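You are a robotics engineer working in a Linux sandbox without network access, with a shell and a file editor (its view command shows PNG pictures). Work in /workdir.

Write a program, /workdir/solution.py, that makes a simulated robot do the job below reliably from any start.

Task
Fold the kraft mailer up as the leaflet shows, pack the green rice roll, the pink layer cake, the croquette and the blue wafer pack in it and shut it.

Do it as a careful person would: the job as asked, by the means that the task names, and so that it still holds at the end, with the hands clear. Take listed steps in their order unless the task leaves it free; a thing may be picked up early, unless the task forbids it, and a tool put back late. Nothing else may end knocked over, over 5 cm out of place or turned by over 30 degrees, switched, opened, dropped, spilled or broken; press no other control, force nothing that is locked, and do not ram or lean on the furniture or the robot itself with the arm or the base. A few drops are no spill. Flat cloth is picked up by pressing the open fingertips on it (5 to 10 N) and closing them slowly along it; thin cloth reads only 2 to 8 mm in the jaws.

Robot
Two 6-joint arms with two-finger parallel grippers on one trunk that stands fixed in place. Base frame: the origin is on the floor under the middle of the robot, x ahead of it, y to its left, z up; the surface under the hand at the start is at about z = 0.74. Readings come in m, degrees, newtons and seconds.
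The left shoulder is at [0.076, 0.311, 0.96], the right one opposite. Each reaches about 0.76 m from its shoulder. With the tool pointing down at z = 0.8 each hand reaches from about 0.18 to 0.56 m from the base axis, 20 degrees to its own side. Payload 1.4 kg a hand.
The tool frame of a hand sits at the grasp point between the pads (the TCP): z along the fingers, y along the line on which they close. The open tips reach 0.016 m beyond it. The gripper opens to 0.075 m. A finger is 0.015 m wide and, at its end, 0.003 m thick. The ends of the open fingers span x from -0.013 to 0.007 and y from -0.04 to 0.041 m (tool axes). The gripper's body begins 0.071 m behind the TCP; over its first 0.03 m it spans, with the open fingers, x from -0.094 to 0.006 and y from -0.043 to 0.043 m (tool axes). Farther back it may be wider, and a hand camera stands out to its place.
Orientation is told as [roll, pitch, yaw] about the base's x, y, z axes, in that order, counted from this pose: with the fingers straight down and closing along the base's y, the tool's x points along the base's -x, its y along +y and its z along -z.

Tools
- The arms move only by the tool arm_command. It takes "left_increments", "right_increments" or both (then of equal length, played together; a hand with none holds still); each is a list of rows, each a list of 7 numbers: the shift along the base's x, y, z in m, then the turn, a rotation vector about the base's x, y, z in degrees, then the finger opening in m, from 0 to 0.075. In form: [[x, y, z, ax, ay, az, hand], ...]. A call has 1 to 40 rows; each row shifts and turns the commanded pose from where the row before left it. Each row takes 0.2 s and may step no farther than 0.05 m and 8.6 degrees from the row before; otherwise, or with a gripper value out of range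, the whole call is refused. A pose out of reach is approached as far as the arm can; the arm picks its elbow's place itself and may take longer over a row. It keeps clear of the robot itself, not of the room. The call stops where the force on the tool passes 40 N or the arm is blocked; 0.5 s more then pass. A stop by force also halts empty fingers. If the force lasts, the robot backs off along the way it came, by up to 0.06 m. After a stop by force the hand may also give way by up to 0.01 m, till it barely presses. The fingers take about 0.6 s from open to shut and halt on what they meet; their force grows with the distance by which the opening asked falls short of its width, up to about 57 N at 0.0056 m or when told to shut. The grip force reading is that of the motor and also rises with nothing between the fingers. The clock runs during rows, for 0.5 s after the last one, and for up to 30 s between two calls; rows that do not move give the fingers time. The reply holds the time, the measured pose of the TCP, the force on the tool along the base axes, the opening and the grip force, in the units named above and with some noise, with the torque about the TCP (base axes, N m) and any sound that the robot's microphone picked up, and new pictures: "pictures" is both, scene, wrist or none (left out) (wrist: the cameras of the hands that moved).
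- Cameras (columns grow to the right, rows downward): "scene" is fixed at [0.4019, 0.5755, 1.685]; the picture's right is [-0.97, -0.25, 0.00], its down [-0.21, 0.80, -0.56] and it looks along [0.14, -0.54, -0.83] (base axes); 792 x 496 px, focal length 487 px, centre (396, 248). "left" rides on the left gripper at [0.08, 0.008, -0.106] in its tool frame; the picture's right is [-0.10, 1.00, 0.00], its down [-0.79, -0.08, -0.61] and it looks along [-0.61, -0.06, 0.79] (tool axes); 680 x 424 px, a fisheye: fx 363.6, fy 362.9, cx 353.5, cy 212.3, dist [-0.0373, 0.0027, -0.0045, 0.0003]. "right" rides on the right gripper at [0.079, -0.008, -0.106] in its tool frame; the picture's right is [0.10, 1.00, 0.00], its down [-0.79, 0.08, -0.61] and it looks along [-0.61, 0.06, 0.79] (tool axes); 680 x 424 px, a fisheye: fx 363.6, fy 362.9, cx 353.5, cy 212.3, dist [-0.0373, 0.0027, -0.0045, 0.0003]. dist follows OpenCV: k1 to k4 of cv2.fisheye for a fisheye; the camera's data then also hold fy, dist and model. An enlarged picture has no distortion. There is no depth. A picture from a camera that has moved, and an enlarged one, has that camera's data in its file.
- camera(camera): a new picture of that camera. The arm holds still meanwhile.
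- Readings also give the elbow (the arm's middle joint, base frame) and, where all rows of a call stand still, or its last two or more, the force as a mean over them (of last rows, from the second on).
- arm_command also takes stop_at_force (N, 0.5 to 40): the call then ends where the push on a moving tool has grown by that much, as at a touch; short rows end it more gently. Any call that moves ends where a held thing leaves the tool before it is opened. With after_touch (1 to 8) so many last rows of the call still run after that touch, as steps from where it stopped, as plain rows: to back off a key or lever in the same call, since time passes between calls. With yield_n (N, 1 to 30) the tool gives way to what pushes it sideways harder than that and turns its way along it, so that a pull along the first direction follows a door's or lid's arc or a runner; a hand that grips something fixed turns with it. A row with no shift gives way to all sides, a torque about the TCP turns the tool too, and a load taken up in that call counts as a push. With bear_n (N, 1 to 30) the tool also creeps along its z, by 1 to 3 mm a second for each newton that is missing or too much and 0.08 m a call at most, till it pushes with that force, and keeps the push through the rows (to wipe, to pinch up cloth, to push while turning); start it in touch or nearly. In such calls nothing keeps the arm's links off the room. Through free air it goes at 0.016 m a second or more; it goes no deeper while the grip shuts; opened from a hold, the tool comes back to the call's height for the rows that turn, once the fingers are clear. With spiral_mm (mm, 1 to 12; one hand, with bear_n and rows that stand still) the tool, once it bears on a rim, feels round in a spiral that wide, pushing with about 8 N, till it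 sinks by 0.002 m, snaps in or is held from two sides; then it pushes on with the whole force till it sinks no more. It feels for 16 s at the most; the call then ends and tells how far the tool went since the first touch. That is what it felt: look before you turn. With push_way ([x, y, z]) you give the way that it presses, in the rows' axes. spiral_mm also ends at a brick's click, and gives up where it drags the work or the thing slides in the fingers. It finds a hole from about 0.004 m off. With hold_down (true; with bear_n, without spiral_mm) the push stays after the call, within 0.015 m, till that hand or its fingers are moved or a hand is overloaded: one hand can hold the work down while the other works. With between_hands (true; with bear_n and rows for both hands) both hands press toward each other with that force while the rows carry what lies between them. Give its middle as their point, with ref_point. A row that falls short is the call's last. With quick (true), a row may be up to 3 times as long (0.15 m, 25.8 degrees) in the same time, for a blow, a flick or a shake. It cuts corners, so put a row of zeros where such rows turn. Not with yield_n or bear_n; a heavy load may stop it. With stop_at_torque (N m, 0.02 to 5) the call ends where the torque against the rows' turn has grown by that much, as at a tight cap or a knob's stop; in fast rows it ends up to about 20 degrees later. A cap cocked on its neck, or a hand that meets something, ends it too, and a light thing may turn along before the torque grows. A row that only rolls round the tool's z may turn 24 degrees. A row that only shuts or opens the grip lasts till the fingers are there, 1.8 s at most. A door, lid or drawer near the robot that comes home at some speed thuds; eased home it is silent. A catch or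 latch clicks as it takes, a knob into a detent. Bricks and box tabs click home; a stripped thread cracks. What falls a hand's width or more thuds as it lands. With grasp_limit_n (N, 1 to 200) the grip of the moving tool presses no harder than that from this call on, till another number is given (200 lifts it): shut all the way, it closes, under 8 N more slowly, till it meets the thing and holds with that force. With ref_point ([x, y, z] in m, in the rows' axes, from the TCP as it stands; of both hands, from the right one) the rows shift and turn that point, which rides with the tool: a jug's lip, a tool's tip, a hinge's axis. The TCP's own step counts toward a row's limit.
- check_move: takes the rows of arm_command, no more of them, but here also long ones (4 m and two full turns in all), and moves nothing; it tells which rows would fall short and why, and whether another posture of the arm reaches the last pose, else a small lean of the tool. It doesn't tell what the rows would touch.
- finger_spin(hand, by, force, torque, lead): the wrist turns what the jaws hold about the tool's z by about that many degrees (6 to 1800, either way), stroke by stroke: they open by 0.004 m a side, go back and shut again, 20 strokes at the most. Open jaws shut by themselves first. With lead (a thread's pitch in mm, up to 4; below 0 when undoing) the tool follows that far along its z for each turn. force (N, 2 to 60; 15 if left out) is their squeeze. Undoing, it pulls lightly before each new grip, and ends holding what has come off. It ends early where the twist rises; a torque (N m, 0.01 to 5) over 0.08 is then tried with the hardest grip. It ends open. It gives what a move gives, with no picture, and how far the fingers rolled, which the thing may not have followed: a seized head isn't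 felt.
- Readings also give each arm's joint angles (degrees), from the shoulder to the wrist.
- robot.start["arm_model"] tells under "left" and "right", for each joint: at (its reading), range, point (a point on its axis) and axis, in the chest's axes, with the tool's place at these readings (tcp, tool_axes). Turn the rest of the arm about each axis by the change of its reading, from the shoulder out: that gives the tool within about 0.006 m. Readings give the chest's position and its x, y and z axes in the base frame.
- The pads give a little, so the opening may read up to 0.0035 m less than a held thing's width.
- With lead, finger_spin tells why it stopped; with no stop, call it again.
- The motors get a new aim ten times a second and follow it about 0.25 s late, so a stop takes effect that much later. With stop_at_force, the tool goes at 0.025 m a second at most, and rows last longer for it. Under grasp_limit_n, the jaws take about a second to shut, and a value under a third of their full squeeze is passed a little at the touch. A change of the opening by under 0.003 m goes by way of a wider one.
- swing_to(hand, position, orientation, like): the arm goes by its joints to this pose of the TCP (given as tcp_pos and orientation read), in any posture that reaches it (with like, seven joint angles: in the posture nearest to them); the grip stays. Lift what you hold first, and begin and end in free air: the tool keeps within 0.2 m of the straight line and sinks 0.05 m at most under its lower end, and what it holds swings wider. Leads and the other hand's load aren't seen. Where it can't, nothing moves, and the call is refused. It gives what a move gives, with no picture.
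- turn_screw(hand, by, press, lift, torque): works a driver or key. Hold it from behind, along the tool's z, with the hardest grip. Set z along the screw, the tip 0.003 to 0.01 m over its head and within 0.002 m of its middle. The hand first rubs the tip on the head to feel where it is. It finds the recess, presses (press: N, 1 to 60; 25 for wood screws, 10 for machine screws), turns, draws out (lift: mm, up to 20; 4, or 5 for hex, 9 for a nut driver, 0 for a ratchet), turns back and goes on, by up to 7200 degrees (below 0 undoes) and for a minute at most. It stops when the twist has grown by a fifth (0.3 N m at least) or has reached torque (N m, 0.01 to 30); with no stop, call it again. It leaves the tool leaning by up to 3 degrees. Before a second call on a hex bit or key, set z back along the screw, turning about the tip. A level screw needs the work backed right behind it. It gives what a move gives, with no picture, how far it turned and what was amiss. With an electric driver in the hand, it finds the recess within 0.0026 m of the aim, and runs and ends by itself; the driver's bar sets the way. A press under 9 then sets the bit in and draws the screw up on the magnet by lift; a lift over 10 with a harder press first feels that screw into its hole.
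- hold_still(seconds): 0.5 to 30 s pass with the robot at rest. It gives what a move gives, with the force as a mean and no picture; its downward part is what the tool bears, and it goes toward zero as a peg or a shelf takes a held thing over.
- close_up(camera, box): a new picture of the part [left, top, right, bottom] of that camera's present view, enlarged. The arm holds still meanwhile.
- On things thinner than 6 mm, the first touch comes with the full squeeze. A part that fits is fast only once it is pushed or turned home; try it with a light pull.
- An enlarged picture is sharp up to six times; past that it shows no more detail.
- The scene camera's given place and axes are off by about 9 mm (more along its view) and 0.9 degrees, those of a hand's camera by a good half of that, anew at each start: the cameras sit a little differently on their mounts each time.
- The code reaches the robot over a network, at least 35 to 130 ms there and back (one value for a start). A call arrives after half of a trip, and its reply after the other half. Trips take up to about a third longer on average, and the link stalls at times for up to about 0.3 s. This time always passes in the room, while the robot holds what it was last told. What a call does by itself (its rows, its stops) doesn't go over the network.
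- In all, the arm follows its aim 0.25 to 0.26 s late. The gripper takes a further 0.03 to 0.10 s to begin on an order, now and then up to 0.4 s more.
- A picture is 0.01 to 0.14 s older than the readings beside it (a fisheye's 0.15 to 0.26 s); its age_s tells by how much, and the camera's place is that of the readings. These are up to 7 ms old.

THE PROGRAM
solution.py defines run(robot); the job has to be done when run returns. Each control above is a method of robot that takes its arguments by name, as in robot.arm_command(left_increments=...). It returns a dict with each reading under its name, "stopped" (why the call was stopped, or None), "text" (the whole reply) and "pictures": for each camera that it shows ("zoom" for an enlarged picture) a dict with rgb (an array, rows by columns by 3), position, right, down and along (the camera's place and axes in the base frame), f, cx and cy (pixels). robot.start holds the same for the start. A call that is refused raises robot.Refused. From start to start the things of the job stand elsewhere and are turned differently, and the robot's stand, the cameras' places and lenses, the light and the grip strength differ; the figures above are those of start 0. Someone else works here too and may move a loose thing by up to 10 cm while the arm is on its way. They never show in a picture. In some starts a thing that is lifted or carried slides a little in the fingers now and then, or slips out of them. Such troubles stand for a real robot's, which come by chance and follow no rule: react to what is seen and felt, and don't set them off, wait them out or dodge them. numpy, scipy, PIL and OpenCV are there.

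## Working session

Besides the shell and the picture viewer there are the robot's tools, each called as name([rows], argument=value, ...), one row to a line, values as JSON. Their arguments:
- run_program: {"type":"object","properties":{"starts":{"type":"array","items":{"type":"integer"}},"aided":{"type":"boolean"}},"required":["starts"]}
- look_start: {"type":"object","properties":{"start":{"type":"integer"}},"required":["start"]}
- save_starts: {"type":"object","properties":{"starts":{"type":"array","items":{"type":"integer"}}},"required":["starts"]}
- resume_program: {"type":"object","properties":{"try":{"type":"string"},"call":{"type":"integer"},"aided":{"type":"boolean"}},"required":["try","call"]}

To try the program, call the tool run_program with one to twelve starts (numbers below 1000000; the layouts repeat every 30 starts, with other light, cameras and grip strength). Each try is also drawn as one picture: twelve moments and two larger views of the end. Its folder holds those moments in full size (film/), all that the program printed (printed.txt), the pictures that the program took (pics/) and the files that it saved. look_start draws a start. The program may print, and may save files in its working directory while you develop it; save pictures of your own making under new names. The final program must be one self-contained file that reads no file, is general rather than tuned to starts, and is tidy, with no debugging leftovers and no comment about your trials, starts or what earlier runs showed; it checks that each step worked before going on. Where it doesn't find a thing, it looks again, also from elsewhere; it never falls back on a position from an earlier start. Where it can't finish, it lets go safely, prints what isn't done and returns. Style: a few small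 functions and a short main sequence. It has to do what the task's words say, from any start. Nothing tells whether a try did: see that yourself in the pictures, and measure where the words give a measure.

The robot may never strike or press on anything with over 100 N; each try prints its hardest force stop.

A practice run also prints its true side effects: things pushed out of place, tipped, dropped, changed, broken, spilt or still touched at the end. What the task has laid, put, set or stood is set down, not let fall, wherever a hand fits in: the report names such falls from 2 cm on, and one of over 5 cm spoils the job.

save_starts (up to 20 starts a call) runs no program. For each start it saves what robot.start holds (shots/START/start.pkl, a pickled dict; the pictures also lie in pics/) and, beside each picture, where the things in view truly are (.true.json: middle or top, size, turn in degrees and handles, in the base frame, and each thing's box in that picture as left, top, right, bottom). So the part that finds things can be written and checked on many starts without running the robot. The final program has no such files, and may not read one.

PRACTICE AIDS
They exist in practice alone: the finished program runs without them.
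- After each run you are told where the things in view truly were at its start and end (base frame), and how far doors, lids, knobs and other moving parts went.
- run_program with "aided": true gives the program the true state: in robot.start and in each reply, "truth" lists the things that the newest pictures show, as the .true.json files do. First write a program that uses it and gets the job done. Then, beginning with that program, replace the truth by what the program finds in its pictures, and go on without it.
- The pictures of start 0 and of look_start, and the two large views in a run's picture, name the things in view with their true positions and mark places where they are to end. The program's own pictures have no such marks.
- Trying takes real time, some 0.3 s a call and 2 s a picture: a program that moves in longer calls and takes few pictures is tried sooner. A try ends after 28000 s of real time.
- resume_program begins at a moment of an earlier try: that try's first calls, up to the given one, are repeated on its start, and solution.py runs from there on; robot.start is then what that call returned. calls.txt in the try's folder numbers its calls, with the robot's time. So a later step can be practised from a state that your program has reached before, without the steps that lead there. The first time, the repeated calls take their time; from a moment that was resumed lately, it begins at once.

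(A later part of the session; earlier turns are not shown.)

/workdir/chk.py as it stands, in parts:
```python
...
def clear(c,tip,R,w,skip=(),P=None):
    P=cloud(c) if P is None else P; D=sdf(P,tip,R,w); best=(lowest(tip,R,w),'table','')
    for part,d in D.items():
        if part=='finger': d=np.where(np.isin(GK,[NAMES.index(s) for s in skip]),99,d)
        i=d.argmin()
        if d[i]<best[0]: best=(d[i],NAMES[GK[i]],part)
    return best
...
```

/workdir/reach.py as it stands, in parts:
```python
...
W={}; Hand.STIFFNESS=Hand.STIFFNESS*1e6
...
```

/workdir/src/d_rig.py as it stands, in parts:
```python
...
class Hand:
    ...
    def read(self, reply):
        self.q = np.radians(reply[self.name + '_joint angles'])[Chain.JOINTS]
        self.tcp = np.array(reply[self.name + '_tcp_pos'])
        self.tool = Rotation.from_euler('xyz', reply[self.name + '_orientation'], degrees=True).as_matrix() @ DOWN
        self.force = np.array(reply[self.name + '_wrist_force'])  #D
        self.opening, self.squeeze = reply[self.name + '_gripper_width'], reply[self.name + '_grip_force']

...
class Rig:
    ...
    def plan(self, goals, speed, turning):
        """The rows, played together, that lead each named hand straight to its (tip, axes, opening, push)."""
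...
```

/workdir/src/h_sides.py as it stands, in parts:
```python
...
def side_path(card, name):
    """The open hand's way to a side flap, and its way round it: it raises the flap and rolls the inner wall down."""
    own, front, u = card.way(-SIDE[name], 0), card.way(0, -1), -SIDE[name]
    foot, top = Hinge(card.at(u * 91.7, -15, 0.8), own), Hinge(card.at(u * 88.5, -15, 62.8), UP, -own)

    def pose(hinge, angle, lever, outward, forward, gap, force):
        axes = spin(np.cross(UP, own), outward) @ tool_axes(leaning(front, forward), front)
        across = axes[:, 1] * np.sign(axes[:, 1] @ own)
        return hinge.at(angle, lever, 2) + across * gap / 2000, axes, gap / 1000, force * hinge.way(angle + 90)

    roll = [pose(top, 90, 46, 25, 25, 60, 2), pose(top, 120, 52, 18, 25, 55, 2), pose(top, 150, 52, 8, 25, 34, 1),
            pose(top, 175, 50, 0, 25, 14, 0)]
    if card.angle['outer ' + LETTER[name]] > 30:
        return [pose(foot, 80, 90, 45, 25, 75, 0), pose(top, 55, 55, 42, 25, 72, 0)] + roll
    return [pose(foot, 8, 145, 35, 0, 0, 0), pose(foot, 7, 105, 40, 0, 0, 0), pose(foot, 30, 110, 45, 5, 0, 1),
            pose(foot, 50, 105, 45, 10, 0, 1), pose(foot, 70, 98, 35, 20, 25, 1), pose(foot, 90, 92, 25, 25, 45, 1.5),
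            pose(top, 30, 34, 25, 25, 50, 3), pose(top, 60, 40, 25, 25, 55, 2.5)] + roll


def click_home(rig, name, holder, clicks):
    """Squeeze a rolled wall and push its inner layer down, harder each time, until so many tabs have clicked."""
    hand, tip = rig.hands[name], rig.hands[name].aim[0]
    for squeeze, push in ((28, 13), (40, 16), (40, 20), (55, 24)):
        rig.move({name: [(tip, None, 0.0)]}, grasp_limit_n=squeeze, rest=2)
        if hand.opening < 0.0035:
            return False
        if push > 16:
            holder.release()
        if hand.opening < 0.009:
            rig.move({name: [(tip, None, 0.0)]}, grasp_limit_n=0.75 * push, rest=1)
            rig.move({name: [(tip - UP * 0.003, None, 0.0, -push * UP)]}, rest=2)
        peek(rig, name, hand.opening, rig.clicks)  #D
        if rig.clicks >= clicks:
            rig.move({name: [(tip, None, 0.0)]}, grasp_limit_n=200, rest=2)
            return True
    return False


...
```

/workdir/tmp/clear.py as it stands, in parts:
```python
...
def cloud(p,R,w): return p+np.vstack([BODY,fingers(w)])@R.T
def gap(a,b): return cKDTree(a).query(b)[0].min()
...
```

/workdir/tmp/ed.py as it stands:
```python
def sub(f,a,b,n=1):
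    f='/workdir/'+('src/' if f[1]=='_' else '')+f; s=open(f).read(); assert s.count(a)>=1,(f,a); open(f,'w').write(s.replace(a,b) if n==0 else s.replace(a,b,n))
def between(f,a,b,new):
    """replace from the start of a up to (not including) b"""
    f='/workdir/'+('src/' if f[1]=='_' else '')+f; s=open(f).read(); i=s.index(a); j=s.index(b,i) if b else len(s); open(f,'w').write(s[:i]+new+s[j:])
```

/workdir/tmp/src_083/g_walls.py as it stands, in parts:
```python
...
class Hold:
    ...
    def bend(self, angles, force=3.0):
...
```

```bash
cd /workdir; cat dev.py; cat tmp/clear.py; cat reach.py; cat ov.sh lg.sh tmp/ed.py
```

```text
"""loads the parts of the program into one namespace"""
import glob as _g
for _f in sorted(_g.glob('/workdir/src/*.py')):
    exec(compile(open(_f).read(),_f,'exec'),globals())
np.set_printoptions(precision=1,suppress=True,linewidth=220)
def tag(r,name,key=None):
    p=dict(r['pictures'][key or name],camera=name)
    if name in HANDS: p['q']=np.radians(r[name+'_joint angles'])[Chain.JOINTS]
    return p
def toolR(o): return Rotation.from_euler('xyz',o,degrees=True).as_matrix()@DOWN
def overlay(bel,pic,trace=True):
    im=pic['rgb'].copy(); cam,_=bel.camera(pic); card=bel.card()
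    P,_,_=card.rim(); d=P-cam['position']; L=np.linalg.norm(d,axis=1)
    vis=card.hit(cam['position'],d/L[:,None])[1]>L-0.003
    for a in project(cam,P[vis&(d@cam['along']>0.02)]): cv2.circle(im,(int(a[0]),int(a[1])),1,(255,0,0),-1)
    if trace and (getattr(bel,'trace',None) or {}).get(pic['camera']):
        for a,g in zip(*bel.trace[pic['camera']][1:]): cv2.circle(im,(int(a[0]),int(a[1])),1,(0,255,0) if g else (255,255,0),-1)
    return im
import pickle,os,time
from PIL import Image
class Proxy:
    """counts calls, keeps replies and the truth, saves the state for resuming"""
    def __init__(s,robot): s.r=robot; s.start=robot.start; s.n=0; s.truth={}; s.seen={}; s.Refused=robot.Refused; s.rig=None; s.note(robot.start)
    def note(s,r):
        if r.get('pictures') and r.get('truth'):
            s.seen={t['name'].replace('kraft mailer ',''):t for t in r['truth']}; s.truth.update(s.seen)
    def __getattr__(s,k):
        if k.startswith('__'): raise AttributeError(k)
        def f(**kw):
            r=getattr(s.r,k)(**kw); s.n+=1; s.note(r)
            os.makedirs('rec',exist_ok=True); pickle.dump(dict(r,call=k,kw=kw),open(f'rec/{s.n:04d}.pkl','wb'))
            odd=[l for l in r['text'].split('\n') if not l.startswith(('stops so far','clock','left_','right_','left joints','right joints','chest'))]
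            if k not in('camera','close_up') and ([l for l in odd if not l.startswith('hardest press')] or r['stopped']): log('  !',s.n,(r['stopped'] or '')[:90],' | '.join(l for l in odd if not l.startswith(('hardest press','stopped in')))[:130])
            return r
        return f
def checkpoint(rig,name=''):
    px=rig.robot; rig.robot=None; os.makedirs('ck',exist_ok=True)
    pickle.dump((rig,px.n,px.truth),open(f'ck/{px.n}.pkl','wb')); rig.robot=px
    if name: print('== ck',px.n,name,'t=%.0f'%rig.reply['clock'])
def begin(robot,resume=None):
    px=Proxy(robot)
    if resume:
        rig,px.n,px.truth=pickle.load(open(_g.glob(f'/workdir/runs/{resume[0]:03d}_*/ck/{resume[1]}.pkl')[0],'rb')); rig.robot=px
        return rig
    return Rig(px)
def short(n): return ''.join(w[0] for w in n.split())
TRUE={'front wall':'front','back wall':'back','lid':'lid','tuck flap':'tuck'}
for _s,_S in (('left','L'),('right','R')):
    for _a,_b in (('front ear','front ear'),('back ear','back ear'),('outer wall','outer'),('wall top','top'),('inner wall','inner'),('lid wing','wing')): TRUE[f'{_s} {_a}']=f'{_b} {_S}'
def ang(rig):
    s=rig.robot.seen; m=s.get('kraft mailer',{})
    print('    T',m.get('centre'),m.get('yaw'),m.get('tilt'),{TRUE[n]:t['now'] for n,t in s.items() if 'now' in t and abs(t['now'])>0.5})
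def adopt(rig,place=False):
    """copy the true crease angles (and place) into the belief"""
    b=rig.belief
    for n,t in rig.robot.seen.items():
        if 'now' in t: b.expect(TRUE[n],t['now'],0.3)
def hold(card,yaw,*tilts):
    """tool down with the camera towards azimuth yaw of the box frame, then tilted about box axes"""
    R=spin(UP,yaw-180)@DOWN
    for ax,d in tilts: R=spin({'u':[1,0,0],'v':[0,1,0],'z':UP}[ax],d)@R
    return card.axes@R
def say(rig,h,tag=''):
    H=rig.hands[h]; c=rig.belief.card(); p,R=H.pose()
    print(rig.robot.n,tag,h[0],'tip',c.local(p),'aim',c.local(H.aim[0]),'rot',np.degrees(rotvec(R@H.aim[1].T))@c.axes,'F',H.force@c.axes,'w %.1f'%(1000*H.opening),'MISS %.3f'%H.miss if getattr(H,'miss',0)>1e-3 else '')
def see(rig,cam,use=True):
    p=rig.picture(cam); rig.belief.trace=None
    if use=='truth': adopt(rig)
    n=rig.belief.update(p) if use else 0
    os.makedirs('ov',exist_ok=True); Image.fromarray(overlay(rig.belief,p)).save(f'ov/{rig.robot.n:04d}_{cam}.png'); checkpoint(rig)
    return p
def quickstart(robot):
    rig=begin(robot); b=rig.belief; m=rig.robot.truth['kraft mailer']
    b.x[54:57]=[*m['centre'][:2],np.radians(m['yaw'])]; b.loosen(1,0.3)
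    b.update(dict(robot.start['pictures']['scene'],camera='scene'))
    rig.move({h:[(np.array([0.36,s*0.16,0.9]),spin(UP,-s*35)@DOWN,0.075)] for h,s in (('left',1),('right',-1))},rest=1)
    for h in HANDS:
        p=rig.picture(h); H=rig.hands[h]
        print(h,b.calibrate_mount(p,H.tcp,H.tool,H.opening),b.update(p))
    return rig
def zoom(rig,h,side=0,half=30):
    H=rig.hands[h]; x=353.5+side*(H.opening/2+0.0016)/0.142*363+(-6 if h=='left' else 6); y=170
    return rig.robot.close_up(camera=h,box=[int(x-half*1.6),int(y-half),int(x+half*1.6),int(y+half)])
def retruth(rig,cam):
    """look, and put the card where the truth says (mm rounding only)"""
    see(rig,cam,False); adopt(rig); ang(rig)
def line(rig,h,*names,tag=''):
    H=rig.hands[h]; c=rig.belief.card(); p,R=H.pose(); s=rig.robot.seen; inv={v:k for k,v in TRUE.items()}; m=s.get('kraft mailer',{})
    print(rig.robot.n,tag,c.local(p),'F',(H.force@c.axes).round(),[s.get(inv[n],{}).get('now') for n in names],m.get('centre'),m.get('yaw'))
def reach(rig,h,tip,R):
    H=rig.hands[h]; q,m=H.chain.inverse(tip-TIP*R[:,2],R,H.aim_q); _,_,P,_=H.chain.forward(q)
    return 'miss %.3f q %s wrist-dist %.3f'%(m,np.degrees(q).round(),np.linalg.norm(P[3]-P[1]))
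_move=Rig.move
def _ckmove(self,*a,**k):
    if isinstance(self.robot,Proxy) and hasattr(self,'reply'): checkpoint(self)
    return _move(self,*a,**k)
Rig.move=_ckmove
_picture=Rig.picture
def _ckpicture(self,*a,**k):
    if isinstance(self.robot,Proxy) and hasattr(self,'reply'): checkpoint(self)
    return _picture(self,*a,**k)
Rig.picture=_ckpicture
def est(rig): c=rig.belief.card(); print('    E',c.origin[:2]*1000,round(c.yaw,1),{k:round(v) for k,v in c.angle.items() if abs(v)>2})
def park(rig,name): rig.travel({name:(np.array([0.36,SIDE[name]*0.25,0.95]),tool_axes(UP,SIDE[name]*LEFT),0.075)})

# ---- harness for whole runs
import traceback
def log(*a):
    with open('log.txt','a') as f: print(*a,file=f)
def state(rig):
    c=rig.belief.card(); s=rig.robot.seen; m=s.get('kraft mailer'); out=[]
    out.append('E(%.0f,%.0f,%.0f)'%(*c.origin[:2]*1000,c.yaw))
    if m: out.append('T-E(%.0f,%.0f,%.0f)'%(*(np.array(m['centre'][:2])-c.origin[:2])*1000,wrap(m['yaw']-c.yaw))+(' tilt%s'%m['tilt'] if m.get('tilt') else ''))
    T={TRUE[n]:t['now'] for n,t in s.items() if 'now' in t}; last=rig.__dict__.setdefault('last',{})
    for n in CREASES:
        t=T.get(n); e=c.angle[n]
        if t is not None and (abs(t-last.get(n,0))>2.5 or abs(t-e)>7): out.append('%s %.0f/%.0f'%(short(n) if ' ' in n else n,t,e)); last[n]=t
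    return ' '.join(out)
_update=Belief.update
CUR=[None]
def _logupdate(self,pictures,unsure=()):
    self.trace={}; rig=CUR[0]
    if rig is not None:
        os.makedirs('bp',exist_ok=True); pickle.dump((self,pictures,unsure,rig.robot.truth),open(f'bp/{rig.robot.n:04d}.pkl','wb'))
    _update(self,pictures,unsure)
    if rig is not None:
        a,b,j=self.overlap; ov='%.2f'%a+('>%.2f JUMP '%b+str({k:round(v) for k,v in zip(['x','y','yaw']+CREASES,j*([1000]*2+[57.3]*17)) if v}) if j.any() else '')
        os.makedirs('ov',exist_ok=True); ns=[]
        for p in pictures:
            t=self.trace.get(p['camera']); ns.append(p['camera'][0]+str(int(t[2].sum()) if t else 0))
            Image.fromarray(overlay(self,p)).save(f'ov/{rig.robot.n:04d}_{p["camera"]}.jpg',quality=88)
        log(rig.robot.n,*ns,ov,state(rig))
Belief.update=_logupdate
PEEK=[True]
def peek(rig,name,*more):
    if not PEEK[0]: return
    T={}
    if more and more[0] in('back','rolled'):
        for h in HANDS: rig.picture(h); T.update(rig.robot.seen)
    p=rig.picture('scene'); H=rig.hands[name]; c=rig.belief.card(); rig.robot.seen={**T,**rig.robot.seen}
    if T: more=(*more[:-1],'B',T.get('back wall',{}).get('now'),'Fr',T.get('front wall',{}).get('now'),more[-1])
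    os.makedirs('ov',exist_ok=True); Image.fromarray(overlay(rig.belief,p,False)).save(f'ov/{rig.robot.n:04d}_peek.jpg',quality=88)
    log(rig.robot.n,'peek',state(rig),'| tip',c.local(H.pose()[0]).round(),'aim',c.local(H.aim[0]).round(),'F',(H.force@c.axes).round(),*more)
_steer=Hand.steer
def _logsteer(self,*a):
    r=_steer(self,*a)
    if self.miss>0.003 and CUR[0] is not None and getattr(self,'told_miss',None)!=CUR[0].robot.n:
        self.told_miss=CUR[0].robot.n; log('  MISS',CUR[0].robot.n,self.name,'%.3f'%self.miss,np.degrees(self.aim_q).round())
    return r
Hand.steer=_logsteer
def whole(robot,resume=None,last=None,peeks=True):
    """resume=(run,start,step name)"""
    PEEK[0]=peeks; names=[s.__name__ for s in STEPS]; first=0
    if resume:
        px=Proxy(robot); rig,px.n,px.truth=pickle.load(open(_g.glob(f'/workdir/runs/{resume[0]:03d}_start{resume[1]}/ck/{resume[2]}.pkl')[0],'rb')); rig.robot=px; first=names.index(resume[2])
    else: rig=begin(robot)
    CUR[0]=rig
    for step in STEPS[first:names.index(last)+1 if last else None]:
        px=rig.robot; rig.robot=None; os.makedirs('ck',exist_ok=True); pickle.dump((rig,px.n,px.truth),open(f'ck/{step.__name__}.pkl','wb')); rig.robot=px
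        log('==',step.__name__,px.n)
        try:
            e=attempt(rig,step)
            if e: log('FAILED',e); print('FAILED',step.__name__,e); return
        except Exception: log(traceback.format_exc()); print('ERROR',step.__name__,traceback.format_exc()[-300:]); return
    log('== end',rig.robot.n); print('DONE')
Rig.move=_move; Rig.picture=_picture
def pickonly(robot):
    """only find, coax and pick the snacks, and lay them on the blank"""
    global place,in_box
    rig=begin(robot); CUR[0]=rig
    edge,*rig.room=free_table(rig.belief,survey(rig,0.0,calibrate=True)); rig.belief.table_edge=edge
    done=set()
    def place(rig,s):
        p=np.array([0.36+0.05*(s.slot[1]>0),SIDE[s.hand]*0.09,0.79]); R=tool_axes(UP,SIDE[s.hand]*LEFT)
        rig.travel({s.hand:(p,R,None)}); ok=holds(rig,s); log('HELD',s.name,ok,rig.hands[s.hand].opening)
        if ok: done.add(s.name)
        set_down(rig,s,p-UP*0.042)
    in_box=lambda rig,sight:False
    for tries in range(4):
        for s in SNACKS:
            if s.name not in done:
                try: pack_one(rig,s,tries)
                except Failed as e: log('RETRY',e)
    log('== end',rig.robot.n,len(done)); print('DONE',len(done))
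import sys,pickle,glob,re,numpy as np
sys.path.insert(0,'/workdir')
from dev import *
from scipy.spatial import cKDTree
def box(x,y,z,s=0.006):
    g=np.stack(np.meshgrid(*[np.linspace(a,b,2+int((b-a)/s)) for a,b in (x,y,z)],indexing='ij'),-1).reshape(-1,3)
    m=np.zeros(len(g),bool)
    for k,(a,b) in enumerate((x,y,z)): m|=np.isclose(g[:,k],a)|np.isclose(g[:,k],b)
    return g[m]
BODY=np.vstack([box((-0.094,0.006),(-0.043,0.043),(-0.101,-0.071)),box((-0.08,-0.008),(-0.036,0.036),(-0.2,-0.101)),box((0.062,0.1),(-0.022,0.022),(-0.13,-0.09))])
def fingers(w):
    out=[]
    for s in(-1,1):
        for z in np.linspace(0.016,-0.071,16):
            t=(0.016-z)/0.087
            for x in np.linspace(-0.009-0.04*t,0.006,4):
                for y in (w/2,w/2+0.003+0.012*t): out.append((x,s*y,z))
    return np.array(out)
def cloud(p,R,w): return p+np.vstack([BODY,fingers(w)])@R.T
def gap(a,b): return cKDTree(a).query(b)[0].min()
if __name__=='__main__':
    for run in sys.argv[1:]:
        steps=[(int(m[2]),m[1]) for m in re.finditer(r'== (\w+) (\d+)',open(f'/workdir/runs/{run}/log.txt').read())]
        best={}
        for f in sorted(glob.glob(f'/workdir/runs/{run}/rec/*.pkl')):
            n=int(f[-8:-4]); r=pickle.load(open(f,'rb'))
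            if r['call']=='camera': continue
            g=gap(*[cloud(np.array(r[h+'_tcp_pos']),toolR(r[h+'_orientation']),r[h+'_gripper_width']) for h in HANDS])
            st=[s for k,s in steps if k<n][-1]
            if g<best.get(st,(1,))[0]: best[st]=(g,n,bool(r['stopped']))
        print(run,' '.join('%s %.0f@%d%s'%(s,1000*g,n,'!'*x) for s,(g,n,x) in best.items() if g<0.07))
"""kinematic dry run of the steps at a given room"""
import dev,sys
from dev import *
start=pickle.load(open('/workdir/shots/0/start.pkl','rb'))
class Fake:
    Refused=KeyError; start=start; seen={}; n=0
    def reply(s):
        r={'text':'heard: click, click','stopped':None}
        for h,H in s.rig.hands.items():
            q=H.chain.inverse(*H.told,H.aim_q)[0]; full=np.zeros(7); full[Chain.JOINTS]=np.degrees(q)
            r.update({h+'_joint angles':full,h+'_tcp_pos':H.told[0],h+'_orientation':Rotation.from_matrix(H.told[1]@DOWN).as_euler('xyz',degrees=True),h+'_wrist_force':np.zeros(3),h+'_grip_force':20,h+'_gripper_width':max(H.told_opening,s.w)})
        return r
    def arm_command(s,**k): return s.reply()
    def hold_still(s,**k): return s.reply()
dev.log=lambda *a:None; dev.peek=lambda *a:None
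Rig.look=lambda s,*a,**k:s.belief.card(); Rig.picture=lambda s,c:None; Belief.update=lambda *a:None; Snack.find=lambda *a:None
W={}; Hand.STIFFNESS=Hand.STIFFNESS*1e6
def st(self,*a):
    r=dev._steer(self,*a); P=self.chain.forward(self.aim_q)[2]; d=np.linalg.norm(P[3]-P[1]); w=W.setdefault((NOW[0],self.name[0]),[0,0,None])
    if self.miss>w[0]: w[0]=self.miss; w[2]=np.degrees(self.aim_q).round().astype(int).tolist()
    w[1]=max(w[1],d); return r
Hand.steer=st; NOW=['']
_exp=Belief.expect
Belief.expect=lambda s,c,a,g:_exp(s,c,{('front',25):42}.get((c,a),a),g)
def dry(room,edge=0.26,last=None):
    W.clear(); f=Fake(); f.w=0.006; rig=Rig(f); f.rig=rig; rig.room=room
    x,y,b=rig.station(0.245,0.38); side=1 if y>-0.031 else -1; rig.lid_hand,rig.front_hand=HANDS[::side]; b=90*side-90; c=Card(np.r_[0,0,np.radians(b),np.zeros(16)])
    rig.belief.x[54:57]=[*(np.array([max(x,edge+0.1),y-0.03*side])-c.at(*HUB,0)[:2]),np.radians(b)]
    NOW[0]='pre'; rig.park(*HANDS)
    for step in STEPS[1:]:
        NOW[0]=step.__name__
        if step.__name__=='pack':
            for s in SNACKS:
                NOW[0]='place '+s.name[:5]; f.w=0.028; rig.move({s.hand:[(np.array([0.4,SIDE[s.hand]*0.35,0.82]),tool_axes(UP,-AHEAD),0.0)]}); place(rig,s); f.w=0.006; rig.park(s.hand)
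        else:
            try: step(rig)
            except Failed as e: print(step.__name__,e); break
        if step.__name__==last: break
    print('room',room,'y %.2f %.2f %.2f'%(y,rig.station(0.25,0.42)[1],rig.station(0.17,0.42)[1]),'edge',edge)
    for k,w in W.items():
        if w[0]>0.004 or w[1]>0.497: print('   ',k,'%.3f %.3f'%tuple(w[:2]),w[2] if w[0]>0.004 else '')
if __name__=='__main__':
    for room in eval(sys.argv[1]): dry(room[:2],*room[2:])
#!/bin/bash
for f in /workdir/runs/$1*/log.txt; do echo $(basename $(dirname $f)) $(grep -E '^==' $f | tail -1) ; grep -E '^RETRY|^FAILED|Error' $f | cut -c1-120 | uniq -c | sed 's/^/   /'; done
#!/bin/bash
# lg.sh RUN_START [from-step] [lines]
sed -n "/^== ${2:-lay_out}/,\$p" /workdir/runs/$1/log.txt | grep -v '^  File\|^    \|^Traceback\|^$' | cut -c1-${4:-190} | head -n ${3:-60}
def sub(f,a,b,n=1):
    f='/workdir/'+('src/' if f[1]=='_' else '')+f; s=open(f).read(); assert s.count(a)>=1,(f,a); open(f,'w').write(s.replace(a,b) if n==0 else s.replace(a,b,n))
def between(f,a,b,new):
    """replace from the start of a up to (not including) b"""
    f='/workdir/'+('src/' if f[1]=='_' else '')+f; s=open(f).read(); i=s.index(a); j=s.index(b,i) if b else len(s); open(f,'w').write(s[:i]+new+s[j:])
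```

```bash
cd /workdir; diff tmp/src_083/h_sides.py src/h_sides.py; diff tmp/src_083/g_walls.py src/g_walls.py; diff tmp/src_080/g_walls.py tmp/src_083/g_walls.py; python tmp/rolls.py 08 2>&1 | tail -50; cat tmp/rolls.py
```

```text
5a6
> BACK_STOP = 91.5  # the angle at which the back wall's folded ears meet the base
42c43
<     roll = [pose(top, 90, 52, 25, 25, 62, 2), pose(top, 120, 52, 18, 25, 55, 2), pose(top, 150, 52, 8, 25, 34, 1),
---
>     roll = [pose(top, 90, 46, 25, 25, 60, 2), pose(top, 120, 52, 18, 25, 55, 2), pose(top, 150, 52, 8, 25, 34, 1),
47,48c48,49
<             pose(foot, 50, 113, 45, 10, 0, 1), pose(foot, 70, 114, 35, 20, 25, 1), pose(foot, 90, 114, 25, 25, 50, 1),
<             pose(top, 30, 52, 25, 25, 55, 2), pose(top, 60, 52, 25, 25, 60, 2)] + roll
---
>             pose(foot, 50, 105, 45, 10, 0, 1), pose(foot, 70, 98, 35, 20, 25, 1), pose(foot, 90, 92, 25, 25, 45, 1.5),
>             pose(top, 30, 34, 25, 25, 50, 3), pose(top, 60, 40, 25, 25, 55, 2.5)] + roll
79,80c80,83
<     rig.move({name: path[1:]}, speed=0.015)
<     belief.loosen(4, 1.5)
---
>     for back, part in ((88.5, path[1:-3]), (90, path[-3:])):
>         holder.bend({'back': back}, force=5)
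>         peek(rig, name, 'back', back)  #D
>         rig.move({name: part}, speed=0.015)
147c150
<     hold.bend({'back': 91, hold.panel: 90}, force=8)
---
>     hold.bend({'back': 93, hold.panel: 90}, force=8)
152a156,157
>     rig.belief.expect('back', BACK_STOP, 0.5)
>     rig.hands[hold.name].aim = rig.hands[hold.name].pose()
81a82,84
>     def held(self):
>         return self.rig.holds.get(self.name) == self.panel
> 
84,88c87,99
<         if self.rig.holds.get(self.name) != self.panel:
<             card = self.rig.belief.card()
<             self.rig.travel({self.name: (*self.pose(card, self.clear), 0.04)})
<             self.rig.move({self.name: [(*self.pose(card), 0.04)]}, speed=0.02)
<             self.shut()
---
>         rig, name = self.rig, self.name
>         if not self.held():
>             rig.travel({name: (*self.pose(rig.belief.card(), self.clear), 0.04)})
>             card = rig.look(name)
>             tip, axes = self.pose(card)
>             rig.move({name: [(*self.pose(card, self.clear), 0.04), (tip, axes, 0.04)]}, speed=0.02)
>             log('take', name, self.panel, 1000 * (rig.hands[name].pose()[0] - tip) @ axes)  #D
>             if (tip - rig.hands[name].pose()[0]) @ axes[:, 2] > 0.01:
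>                 raise Failed(f'the {name} fingers landed on an edge')
>             rig.move({name: [(None, None, 0.02), (None, None, 0.01), (None, None, 0.0)]}, rest=2)
>             if rig.hands[name].opening < 0.00055:
>                 raise Failed(f'the {name} hand missed the panel that it was to pinch')
>             rig.holds[name] = self.panel
91,96d101
<     def shut(self):
<         self.rig.move({self.name: [(None, None, 0.02), (None, None, 0.01), (None, None, 0.0)]}, rest=2)
<         if self.rig.hands[self.name].opening < 0.00055:
<             raise Failed(f'the {self.name} hand missed the panel that it was to pinch')
<         self.rig.holds[self.name] = self.panel
< 
133,137c138,143
<         tip, axes = self.rig.hands[self.name].aim
<         self.rig.holds[self.name] = None
<         self.rig.move({self.name: [(None, None, width) for width in (0.004, 0.008, 0.014, 0.022, 0.03)]
<                        + [(tip - (self.clear + 10) / 1000 * axes[:, 2], None, None)]})
<         self.rig.belief.loosen(3, 1.5)
---
>         if self.held():
>             tip, axes = self.rig.hands[self.name].aim
>             self.rig.holds[self.name] = None
>             self.rig.move({self.name: [(None, None, width) for width in (0.004, 0.008, 0.014, 0.022, 0.03)]
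>                            + [(tip - (self.clear + 10) / 1000 * axes[:, 2], None, None)]})
>             self.rig.belief.loosen(3, 1.5)
142c148
<     return Hold(rig, name, 'front', (u * 66, -100), (u * 0.47, -1), (u, 0))
---
>     return Hold(rig, name, 'front', (u * 59, -100), (u * 0.47, -1), (u, 0))
146,148c152,157
<     """With the outer finger of the hand that pinches it, press the front wall nearly flat and let it rise again."""
<     card, gap = rig.belief.card(), 0.04
<     hinge = Hinge(card.at(-SIDE[name] * 66, -58, 0.8), card.way(0, -1))
---
>     """With the outer finger of the hand that pinches it, press the front wall down and let it rise again.
> 
>     Returns whether the wall went nearly flat.
>     """
>     card, hand, gap = rig.belief.card(), rig.hands[name], 0.04
>     hinge = Hinge(card.at(-SIDE[name] * 64, -58, 0.8), card.way(0, -1))
152,153c161,162
<     def pad(angle, push):
<         return hinge.at(angle, 48, 2) + across, axes, gap, push * hinge.way(angle + 90)
---
>     def pad(angle, push=0.0, down=0.0, lever=48):
>         return hinge.at(angle, lever, 2) + across, axes, gap, push * hinge.way(angle + 90) - down * UP
155,156c164,166
<     rig.move({name: [pad(88, 0), pad(100, 2), pad(115, 3), pad(130, 4), pad(145, 8), pad(155, force - 2), pad(163, force)]},
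<              speed=0.015)
---
>     rig.holds[name] = None
>     rig.move({name: [pad(88), pad(100, 2, 1), pad(115, 3, 2), pad(130, 4, 2), pad(145, 7, 2), pad(155, force - 2),
>                      pad(163, force)]}, speed=0.015)
159,161c169,172
<     missed = rig.hands[name].pose()[0][2] < TABLE + 0.013
<     rig.move({name: [pad(145, 4), pad(130, 0), pad(115, 0), pad(100, 0), pad(90, 0), pad(80, 0), pad(70, 0)]})
<     if missed:
---
>     _, ahead, higher = card.local(hand.pose()[0]) - card.local(hand.aim[0])
>     rig.move({name: [pad(145, 4), pad(130), pad(115), pad(100), pad(92), (pad(92)[0] - 0.07 * axes[:, 2], None, None)]})
>     rig.belief.loosen(3, 1.5)
>     if ahead < -12:
163c174
<     rig.belief.expect('front', 90, 6)
---
>     rig.belief.expect('front', 98, 6)
165,166c176,177
<         rig.belief.expect('front ear ' + side, -28, 12)
<     rig.belief.loosen(3, 1.5)
---
>         rig.belief.expect('front ear ' + side, -40, 8)
>     return higher < 5
248c259
<     """Square the mailer, bend its front wall so far that it stands upright by itself, and take hold of it again."""
---
>     """Square the mailer and bend its front wall so far that it stands upright by itself."""
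257c268
<     rig.press_on(holder, card.at(40 * side, 30, 1.6), tool_axes(slanted(card, holder, 30, 18), card.way(side, 0)), 18)
---
>     rig.press_on(holder, card.at(34 * side, 26, 1.6), tool_axes(slanted(card, holder, 30, 18), card.way(side, 0)), 25)
259,264c270,271
<         flatten_front(rig, name, force)
<         card = rig.look(name, unsure=['front'])
<         rig.move({name: [(*hold.pose(card), 0.04)]})
<         hold.shut()
<         hold.bend({'front': 90})
<         if card.angle['front'] > 86:
---
>         hold.take()
>         if flatten_front(rig, name, force):
267,268c274,275
<     rig.park(holder)
<     if card.angle['front'] < 80:
---
>     rig.park(*HANDS)
>     if rig.look(*HANDS, unsure=['front']).angle['front'] < 85:
080_start0 0184 r 1 before: fe 96.8 be 93.6 front 79.1 back 90.3 | top 69.3 inner 110.9 back None
080_start11 0149 r 1 before: fe 96.0 be 100.6 front 91.5 back 86.7 | top 69.1 inner 111.0 back None
080_start23 0157 l 1 before: fe 93.0 be 101.0 front 90.3 back 88.7 | top 88.8 inner 91.7 back None
080_start23 0170 r 2 before: fe 96.3 be 91.0 front 91.2 back 88.8 | top 88.5 inner 92.0 back None
080_start25 0149 l 1 before: fe 96.0 be 99.9 front 91.3 back 87.0 | top 72.1 inner 108.2 back None
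080_start3 0170 r 1 before: fe 96.7 be 101.1 front 90.6 back 88.1 | top 88.8 inner 91.6 back None
080_start3 0183 l 2 before: fe 96.4 be 92.3 front 91.2 back 88.3 | top 88.4 inner 92.0 back None
080_start8 0158 l 1 before: fe 96.0 be 98.2 front 90.6 back 87.5 | top 89.1 inner 91.3 back None
080_start8 0172 r 2 before: fe 96.3 be 90.7 front 91.0 back 87.3 | top 88.5 inner 92.0 back None
081_start11 0146 r 1 before: fe None be 100.6 front 91.3 back 87.0 | top 67.0 inner 110.9 back None
082_start11 0146 r 1 before: fe None be 100.6 front 91.9 back 85.7 | top 66.4 inner 108.4 back None
084_start11 0166 r 1 before: fe 96.2 be 101.0 front 90.3 back 91.6 | top 97.8 inner 67.5 back None
084_start11 0182 l 2 before: fe 95.9 be 89.9 front 90.4 back 91.2 | top 87.8 inner 81.1 back None
084_start25 0170 l 1 before: fe 96.8 be 96.8 front 90.4 back 91.5 | top 41.9 inner 130.4 back None
085_start25 0189 l 1 before: fe 95.9 be 96.8 front 90.5 back 90.6 | top 99.9 inner 56.9 back 90.6
088_start25 0178 l 1 before: fe 96.8 be 96.8 front 90.5 back 90.3 | top 96.9 inner 68.7 back 91.0
088_start25 0207 r 2 before: fe 93.4 be 91.3 front 88.3 back 84.0 | top 90.1 inner 77.9 back None
import glob,re,pickle,sys,os
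for d in sorted(sum([glob.glob(f'/workdir/runs/{p}*') for p in sys.argv[1:]],[])):
    if not os.path.exists(d+'/log.txt') or '_side' not in open(d+'/log.txt').read(): continue
    T={}; done=set()
    for f in sorted(glob.glob(d+'/rec/*.pkl')):
        r=pickle.load(open(f,'rb'))
        if not(r.get('truth') and r.get('pictures')): continue
        N={t['name'].replace('kraft mailer ',''):t['now'] for t in r['truth'] if 'now' in t}
        for s in('left','right'):
            if s not in done and N.get(s+' inner wall',0)>50:
                done.add(s); print(d.split('/')[-1],f[-8:-4],s[0],len(done),'before: fe %s be %s front %s back %s'%tuple(T.get(k) for k in(s+' front ear',s+' back ear','front wall','back wall')),'| top %s inner %s back %s'%(N.get(s+' wall top'),N.get(s+' inner wall'),N.get('back wall')))
        T.update(N)
        if len(done)==2: break
```

```bash
cd /workdir; ./lg.sh 088_start25 first_side 60 230; ./lg.sh 084_start11 raise_front 80 230
```

```text
== first_side 155
157 r85 0.99 E(400,-174,253) T-E(-5,-7,-2) feL 97/88 beR 101/88
take right back ear R [ 0.  -3.4  0.2]
163 l132 0.99 E(401,-173,253) T-E(-7,-10,-2) tilt1 back 92/93 beR 89/90
171 peek E(401,-173,253) T-E(-8,-14,-2) back 89/88 oL 9/0 tL 7/-1 iL 6/1 | tip [-196.  -15.   10.] aim [-196.  -15.   12.] F [-0.  2.  0.] back B 88.8 Fr 90.5 88.5
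176 peek E(401,-173,253) T-E(-20,-19,4) feL 97/88 oL 90/0 tL 79/-1 iL 11/1 beR 95/90 | tip [-70. -13.  54.] aim [-70. -15.  52.] F [-2. -2.  3.] back B None Fr None 90
180 peek E(401,-173,253) T-E(1,-16,-8) tilt1 feL 90/88 oL 89/0 tL 97/-1 iL 69/1 beR 85/90 | tip [-78.  10.  32.] aim [-89. -15.  13.] F [-4. -2.  2.] B 91.0 Fr 90.4 rolled
182 peek E(401,-173,253) T-E(1,-16,-7) tilt1 oL 89/0 tL 93/-1 iL 74/1 | tip [-78.  10.  32.] aim [-89. -15.  13.] F [-4. -3.  2.] 0.0143 0
184 peek E(401,-173,253) T-E(1,-16,-7) tilt1 oL 89/0 tL 92/-1 iL 74/1 | tip [-78.  10.  32.] aim [-89. -15.  13.] F [-0.  1.  3.] 0.0142 0
  ! 188  heard: click, click
189 peek E(401,-173,253) T-E(-1,-21,-2) tilt2 back 84/90 oL 90/0 tL 88/-1 iL 92/1 wL 30/0 beR 89/90 | tip [-78.  -0.  18.] aim [-89. -15.  10.] F [-3. -7. 22.] 0.0065 2
== second_side 191
192 r105 0.92 E(400,-178,253) T-E(-5,-11,-2) tilt2 lid -10/-1 wL 30/0
200 peek E(400,-178,253) T-E(-3,-10,-2) tilt1 beL 90/94 wL 30/0 oR 11/1 tR 7/-3 iR 7/1 | tip [201. -15.  10.] aim [196. -15.  12.] F [ 2. -0.  1.] back B 84.0 Fr 88.3 88.5
205 peek E(400,-178,253) T-E(-3,-9,-3) tilt1 oR 89/1 tR 87/-3 iR 10/1 | tip [ 75. -18.  49.] aim [ 70. -15.  52.] F [ 2. -0.  2.] back B None Fr None 90
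209 peek E(400,-178,253) T-E(-2,-9,-2) feR 90/89 oR 89/1 tR 90/-3 iR 78/1 | tip [84. -9. 18.] aim [ 89. -15.  13.] F [ 1. -2.  3.] B None Fr None rolled
  ! 212  heard: click, click
213 peek E(400,-178,253) T-E(-2,-9,-2) oR 90/1 tR 89/-3 iR 92/1 | tip [ 90. -11.  13.] aim [ 89. -15.  10.] F [ 1. -1. 15.] 0.0066 4
== end 216
== raise_front 93
95 l101 1.00 E(436,46,-70) T-E(5,3,0) front 48/49
take left front [0.3 0.1 0.2]
100 r206 0.97 E(425,50,-86) T-E(2,2,1) front 88/89
  ! 101  right hand out of reach, approached as far as the arm can: row 6 (row 6: the arm would meet the other arm; short by 0.009 m and 1.
107 peek E(425,50,-86) T-E(4,9,3) front 165/89 back 79/80 feL -81/0 feR -81/1 | tip [-69.  -7.  20.] aim [-64.   5.  25.] F [-3. -9. 19.]
112 l210 r216 0.98 E(427,57,-84) T-E(3,3,0) feL -46/-45 feR -46/-45
== first_ears 112
114 l118 0.99 E(426,57,-84) T-E(4,3,-0) front 98/98
take left front [ 1.  -2.2 -1.3]
118 r206 0.98 E(424,58,-84) T-E(3,2,1) front 91/92
122 peek E(424,58,-84) T-E(1,4,3) back 63/80 beR 172/-6 | tip [58. 58. 18.] aim [55. 53. 16.] F [ 1. -3.  1.]
124 r163 0.99 E(423,57,-83) T-E(2,5,1) beR 101/89
128 peek E(423,57,-83) T-E(3,4,-0) feR 172/-45 beR 101/89 | tip [ 56. -49.  24.] aim [ 55. -47.  26.] F [-0.  4.  0.]
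130 r132 0.99 E(423,56,-83) T-E(3,5,0) feR 96/89 beR 101/88
134 l181 r216 0.98 E(425,60,-83) T-E(1,1,0)
== second_ears 134
136 r181 1.00 E(424,61,-84) T-E(2,-0,1) feR 96/88 beR 101/88
take right front [2.1 2.4 1.3]
140 l166 0.98 E(423,59,-84) T-E(2,2,1) feR 96/88 beR 101/88
144 peek E(423,59,-84) T-E(1,-1,-1) back 40/63 beL 172/-6 feR 96/88 | tip [-57.  65.  20.] aim [-55.  61.  16.] F [-1. -2.  2.]
146 l167 1.00 E(421,57,-84) T-E(3,1,0) beL 101/91 feR 96/89
150 peek E(421,57,-84) T-E(4,2,1) back 51/52 feL 172/-45 beL 101/91 feR 96/89 | tip [-56. -50.  25.] aim [-55. -48.  27.] F [ 0.  4. -1.]
152 l132 1.00 E(421,58,-84) T-E(4,1,1) feL 96/89 beL 101/91 feR 96/89
== first_side 152
154 l108 0.96 E(423,57,-84) T-E(2,2,-0) feL 96/89 beL 101/91 feR 96/89
take left back ear L [ 1.7 -1.3  1. ]
160 r167 0.99 E(421,48,-84) T-E(4,11,1) back 92/92 feL 96/89 beL 90/90
166 peek E(421,48,-84) T-E(2,13,1) feL 96/89 feR 90/89 beR 90/102 oR 89/1 tR 98/-1 iR 68/1 | tip [ 75. -11.  19.] aim [ 89. -15.  13.] F [ 4. -4.  1.] rolled
168 peek E(421,48,-84) T-E(2,13,1) feL 96/89 beR 90/102 oR 89/1 tR 96/-1 iR 70/1 | tip [ 75. -11.  19.] aim [ 89. -15.  13.] F [0. 1. 2.] 0.0166 0
  ! 171  heard: click, click
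172 peek E(421,48,-84) T-E(2,13,1) feL 96/89 beR 90/102 oR 90/1 tR 89/-1 iR 92/1 | tip [ 81. -14.  14.] aim [ 89. -15.  10.] F [ 2. -4. 20.] 0.0063 2
== second_side 175
176 l98 0.98 E(415,59,-83) T-E(8,1,0) tilt1 feL 96/89 beR 90/102
182 peek E(415,59,-83) T-E(11,0,0) tilt1 feL 90/89 oL 89/2 tL 88/-2 iL 81/1 beR 90/102 | tip [-81. -13.  17.] aim [-89. -15.  13.] F [-1. -2.  2.] rolled
186 peek E(415,59,-83) T-E(11,-1,-1) oL 90/2 tL 80/-2 iL 100/1 beR 90/102 | tip [-87. -15.  12.] aim [-89. -15.  10.] F [-2. -2. 16.] 0.0064 2
  ! 189  heard: click, click
190 peek E(415,59,-83) T-E(11,-1,-1) oL 90/2 tL 88/-2 iL 92/1 beR 90/102 | tip [-87. -15.  10.] aim [-89. -15.  10.] F [-2. -4. 20.] 0.006 4
== centre_box 193
199 l120 r179 s166 0.66 E(451,34,-91) T-E(3,3,0)
== pack 199
pick green rice roll 0.06 (array([493.9, 460.6, 753.5]), -10, np.float64(0.94)) [0.494, 0.461, 0.754] 170.0 lean 0
pick green rice roll 0.026 (array([490. , 459.6, 753.5]), -10, np.float64(0.9)) [0.494, 0.461, 0.754] 170.0 lean 0
212 l98 1.00 E(450,32,-91) T-E(4,5,0)
held green rice roll 0.0276 (array([ 1.5, -2.1,  6.5]), -88, np.float64(0.96))
221 l103 1.00 E(450,33,-91) T-E(5,4,0)
packed green rice roll (array([-37.2,  32.5,  12. ]), -91, np.float64(0.96))
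pick pink layer cake 0.06 (array([470.4, 383.1, 753.5]), -19, np.float64(0.9)) [0.475, 0.384, 0.754] 161.0 lean 0
pick pink layer cake 0.026 (array([469.8, 382.1, 753.5]), -19, np.float64(0.88)) [0.475, 0.384, 0.754] 161.0 lean 0
236 l106 1.00 E(450,32,-91) T-E(5,5,0)
held pink layer cake 0.0313 (array([ 5.8, -1.7,  6.5]), -90, np.float64(0.83))
245 l109 1.00 E(443,34,-92) T-E(5,3,1)
packed pink layer cake (array([-38. , -11.6,  12. ]), 87, np.float64(0.94))
pick croquette 0.06 (array([ 278. , -336.8,  753.5]), -33, np.float64(0.94)) [0.292, -0.333, 0.754] -31.0 lean 0
pick croquette 0.026 (array([ 278.8, -336.7,  753.5]), -32, np.float64(0.92)) [0.292, -0.333, 0.754] -31.0 lean 0
266 r43 1.00 E(445,35,-92) T-E(3,2,1)
held croquette 0.0268 (array([-7.5, -0.8,  6.5]), 88, np.float64(0.93))
275 r42 1.00 E(439,34,-93) T-E(2,3,1)
packed croquette (array([ 16.2, -12.2,  12. ]), 88, np.float64(0.99))
pick blue wafer pack 0.06 (array([ 313.8, -262.8,  753.5]), -24, np.float64(0.84)) [0.33, -0.262, 0.753] -22.0 lean 0
pick blue wafer pack 0.06 (array([ 316. , -265. ,  753.5]), -23, np.float64(0.84)) [0.33, -0.262, 0.753] -22.0 lean 0
pick blue wafer pack 0.026 (array([ 313.8, -265.1,  753.5]), -23, np.float64(0.78)) [0.33, -0.262, 0.753] -22.0 lean 0
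293 r93 0.98 E(438,38,-93) T-E(3,-1,1)
held blue wafer pack 0.0316 (array([-7.6, -3.1,  6.5]), 83, np.float64(0.87))
298 r39 0.97 E(437,36,-93) T-E(4,1,1)
held blue wafer pack 0.0316 (array([-7.2, -3.5,  6.5]), 83, np.float64(0.86))
303 r66 0.97 E(436,39,-93) T-E(5,-2,1)
held blue wafer pack 0.0316 (array([-7.9, -3.2,  6.5]), 82, np.float64(0.87))
308 r56 0.97 E(437,39,-93) T-E(4,-2,1)
held blue wafer pack 0.0316 (array([-8. , -3.5,  6.5]), 83, np.float64(0.88))
316 r91 0.75 E(435,32,-93) T-E(6,5,1)
packed blue wafer pack (array([179.8, -24.1,  12. ]), 85, np.float64(0.87))
pick blue wafer pack 0.06 (array([ 399.9, -149.9,  753.5]), 86, np.float64(0.82)) [0.41, -0.14, 0.749] 86.0 lean 0
pick blue wafer pack 0.026 (array([ 399.8, -152.5,  753.5]), 86, np.float64(0.77)) [0.41, -0.14, 0.749] 86.0 lean 0
331 r98 0.96 E(437,39,-92) T-E(4,-2,0)
held blue wafer pack 0.0317 (array([ 2.2, -2.5,  6.5]), 82, np.float64(0.76))
336 r64 0.97 E(435,38,-92) T-E(6,-1,0)
held blue wafer pack 0.0317 (array([ 2.1, -2.8,  6.5]), 83, np.float64(0.75))
345 r89 0.98 E(435,37,-92) T-E(6,0,0)
packed blue wafer pack (array([17. , 35.7, 12. ]), 88, np.float64(0.86))
```

```bash
cd /workdir; cd tmp; python - <<'E'
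from ed import *
between('h_sides.py',"    roll = [pose(top, 90, 46","            pose(top, 175","    roll = [pose(top, 90, 52, 25, 25, 62, 2), pose(top, 120, 52, 18, 25, 55, 2), pose(top, 150, 52, 8, 25, 34, 1),\n")
between('h_sides.py',"            pose(foot, 50, 105","\n\n\ndef click_home","""            pose(foot, 50, 113, 45, 10, 0, 1), pose(foot, 70, 114, 35, 20, 25, 1), pose(foot, 90, 114, 25, 25, 50, 1),
            pose(top, 30, 52, 25, 25, 55, 2), pose(top, 60, 52, 25, 25, 60, 2)] + roll""")
sub('h_sides.py',"holder.bend({'back': back}, force=5)","holder.bend({'back': back}, force=8)")
E
cd ..; python - <<'E'
s=open('reach.py').read()
s=s.replace("W={};","sys.path.insert(0,'/workdir/tmp'); from clear import cloud,gap\nG={}; _plan=Rig.plan\ndef plan(self,*a):\n    r=_plan(self,*a); g=gap(*[cloud(H.aim[0]-TIP*H.aim[1][:,2],H.aim[1],H.told_opening) for H in self.hands.values()]); G[NOW[0]]=min(G.get(NOW[0],1),g); return r\nRig.plan=plan\nW={};")
s=s.replace("W.clear();","W.clear(); G.clear();")
s=s.replace("    for k,w in W.items():","    print('    gaps',{k:round(1000*g) for k,g in G.items() if g<0.06})\n    for k,w in W.items():")
open('reach.py','w').write(s)
E
python reach.py "[(-0.3,0.3),(-0.4,0.09),(-0.18,0.4)]"; python tmp/clear.py 084_start0 084_start21 084_start11 080_start3 080_start8 080_start23; for s in 0 11 25 27 8 17 5 4 20; do grep -h '^table' runs/08[04]_start$s/log.txt | head -1; done
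```

```text
room (-0.3, 0.3) y 0.00 0.00 0.00 edge 0.26
    gaps {'raise_back': 47, 'raise_front': 19, 'first_ears': 21, 'second_ears': 21, 'first_side': 57, 'tuck_in': 34, 'shut_lid': 51}
room (-0.4, 0.09) y -0.15 -0.15 -0.08 edge 0.26
    gaps {'raise_back': 47, 'raise_front': 19, 'first_ears': 21, 'second_ears': 21, 'first_side': 57, 'tuck_in': 34, 'shut_lid': 51}
    ('raise_back', 'r') 0.014 0.453 [-36, 58, 71, 88, 48, -52]
    ('second_ears', 'r') 0.037 0.361 [-25, 19, 127, 21, 47, -118]
    ('right_wing', 'r') 0.007 0.479 [-6, 46, 58, 88, 61, -1]
room (-0.18, 0.4) y 0.07 0.07 0.00 edge 0.26
    gaps {'raise_back': 47, 'raise_front': 19, 'first_ears': 21, 'second_ears': 21, 'first_side': 57, 'tuck_in': 34, 'shut_lid': 51}
084_start0 lay_out 61@7 crease_front 46@28 raise_back 45@51 raise_front 1@81!
084_start21 crease_front 53@39 raise_back 45@59 raise_front 1@131
084_start11 lay_out 66@7 crease_front 49@36 raise_back 40@59 raise_front 8@102 first_ears 9@126 second_ears 9@148 first_side 41@157 tuck_in 29@382 shut_lid 39@404
080_start3 crease_front 55@29 raise_back 43@54 raise_front 19@119 first_ears 15@130 second_ears 11@150 first_side 53@158 tuck_in 26@335 shut_lid 38@343
080_start8 lay_out 55@23 crease_front 48@47 raise_back 38@67 raise_front 2@104 first_ears 1@116 second_ears 12@137 first_side 47@145 tuck_in 21@346 shut_lid 39@358
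080_start23 crease_front 61@47 raise_back 48@67 raise_front 27@99 first_ears 17@116 second_ears 22@138 first_side 64@145
table 0.312 [-0.28, 0.292] 0.0 1
table 0.164 [0.044, 0.048] 0.046 1
table 0.156 [-0.4, 0.088] -0.156 -1
table 0.168 [-0.396, 0.02] -0.188 -1
table 0.26 [-0.4, 0.12] -0.125 -1grep: runs/08[04]_start17/log.txt: No such file or directory
grep: runs/08[04]_start5/log.txt: No such file or directory
grep: runs/08[04]_start4/log.txt: No such file or directory
grep: runs/08[04]_start20/log.txt: No such file or directory
```

resume_program(try="084_start25", call=155, aided=true)

```text
start 25: the program ran to its end; ended at 366 s after 58 calls; force stops 0; side effects: order box left side is still touched; order box left inner is still touched; picture: runs/089_start25/film.png
truly, at the start (base frame, m): kraft mailer middle [0.343, -0.188, 0.741], turned 104.0 degrees; green rice roll middle [0.517, 0.177, 0.754], turned 75.0 degrees; kraft mailer inside top [0.34, -0.189, 0.742], turned 104.0 degrees; pink layer cake middle [0.442, 0.203, 0.754], turned 66.0 degrees; croquette middle [0.345, -0.514, 0.754], turned -125.0 degrees; blue wafer pack middle [0.413, -0.557, 0.753], turned -116.0 degrees; kraft mailer left back ear middle [0.286, -0.32, 0.741], turned to 0.0 degrees (shut 90.0, open 0.0); kraft mailer left inner wall middle [0.389, -0.371, 0.741], turned to 0.0 degrees (shut 90.0, open 0.0); kraft mailer left wall top middle [0.381, -0.339, 0.741], turned to -0.0 degrees (shut 90.0, open 0.0); kraft mailer left outer wall middle [0.373, -0.307, 0.741], turned to -0.0 degrees (shut 90.0, open 0.0); kraft mailer left lid wing middle [0.196, -0.334, 0.741], turned to 0.0 degrees (shut 90.0, open 0.0); snack tray middle [0.379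, -0.535, 0.745], turned -122.0 degrees; kraft mailer back wall middle [0.257, -0.209, 0.741], turned to -0.0 degrees (shut 90.0, open 0.0); kraft mailer left front ear middle [0.456, -0.278, 0.741], turned to -0.0 degrees (shut 90.0, open 0.0); kraft mailer lid middle [0.172, -0.23, 0.741], turned to -0.0 degrees (shut 90.0, open 0.0); snack tray middle [0.48, 0.19, 0.745], turned 71.0 degrees
truly, at the end (base frame, m): kraft mailer middle [0.39, -0.18, 0.741], turned -110.0 degrees; green rice roll middle [0.517, 0.177, 0.754], turned 75.0 degrees; kraft mailer inside top [0.394, -0.181, 0.742], turned -110.0 degrees; pink layer cake middle [0.442, 0.203, 0.754], turned 66.0 degrees; croquette middle [0.345, -0.514, 0.754], turned -125.0 degrees; blue wafer pack middle [0.413, -0.557, 0.753], turned -116.0 degrees; kraft mailer left outer wall middle [0.421, -0.093, 0.772], turned to 90.0 degrees (shut 90.0, open 0.0); kraft mailer left inner wall middle [0.42, -0.098, 0.772], turned to 90.2 degrees (shut 90.0, open 0.0); kraft mailer left front ear middle [0.39, -0.085, 0.77], turned to 89.6 degrees (shut 90.0, open 0.0); kraft mailer left wall top middle [0.42, -0.096, 0.803], turned to 90.3 degrees (shut 90.0, open 0.0); kraft mailer front wall middle [0.336, -0.16, 0.772], turned to 90.4 degrees (shut 90.0, open 0.0); kraft mailer back wall middle [0.445, -0.199, 0.772], turned to 90.5 degrees (shut 90.0, open 0.0); kraft mailer left lid wing middle [0.48, -0.098, 0.861], turned to 0.6 degrees (shut 90.0, open 0.0); kraft mailer lid middle [0.444, -0.199, 0.86], turned to -0.1 degrees (shut 90.0, open 0.0); kraft mailer right inner wall middle [0.361, -0.262, 0.773], turned to 90.5 degrees (shut 90.0, open 0.0); kraft mailer right lid wing middle [0.408, -0.299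, 0.862], turned to 0.6 degrees (shut 90.0, open 0.0)
truly, parts that move: kraft mailer left back ear turns from 90 (shut) to 0 (open) degrees: 0 at the start, 0 to 96.9 on the way, 89.8 at the end; kraft mailer left inner wall turns from 90 (shut) to 0 (open) degrees: 0 at the start, 0 to 104.8 on the way, 90.2 at the end; kraft mailer left wall top turns from 90 (shut) to 0 (open) degrees: -0 at the start, -0 to 91.7 on the way, 90.3 at the end; kraft mailer left outer wall turns from 90 (shut) to 0 (open) degrees: -0 at the start, -0 to 90.3 on the way, 90 at the end; kraft mailer left lid wing turns from 90 (shut) to 0 (open) degrees: 0 at the start, 0 to 0.6 on the way, 0.6 at the end; kraft mailer back wall turns from 90 (shut) to 0 (open) degrees: -0 at the start, -0 to 91.9 on the way, 90.5 at the end; kraft mailer left front ear turns from 90 (shut) to 0 (open) degrees: -0 at the start, -0 to 96.8 on the way, 89.6 at the end; kraft mailer lid turns from 90 (shut) to 0 (open) degrees: -0 at the start, -0.2 to -0 on the way, -0.1 at the end
DONE
```

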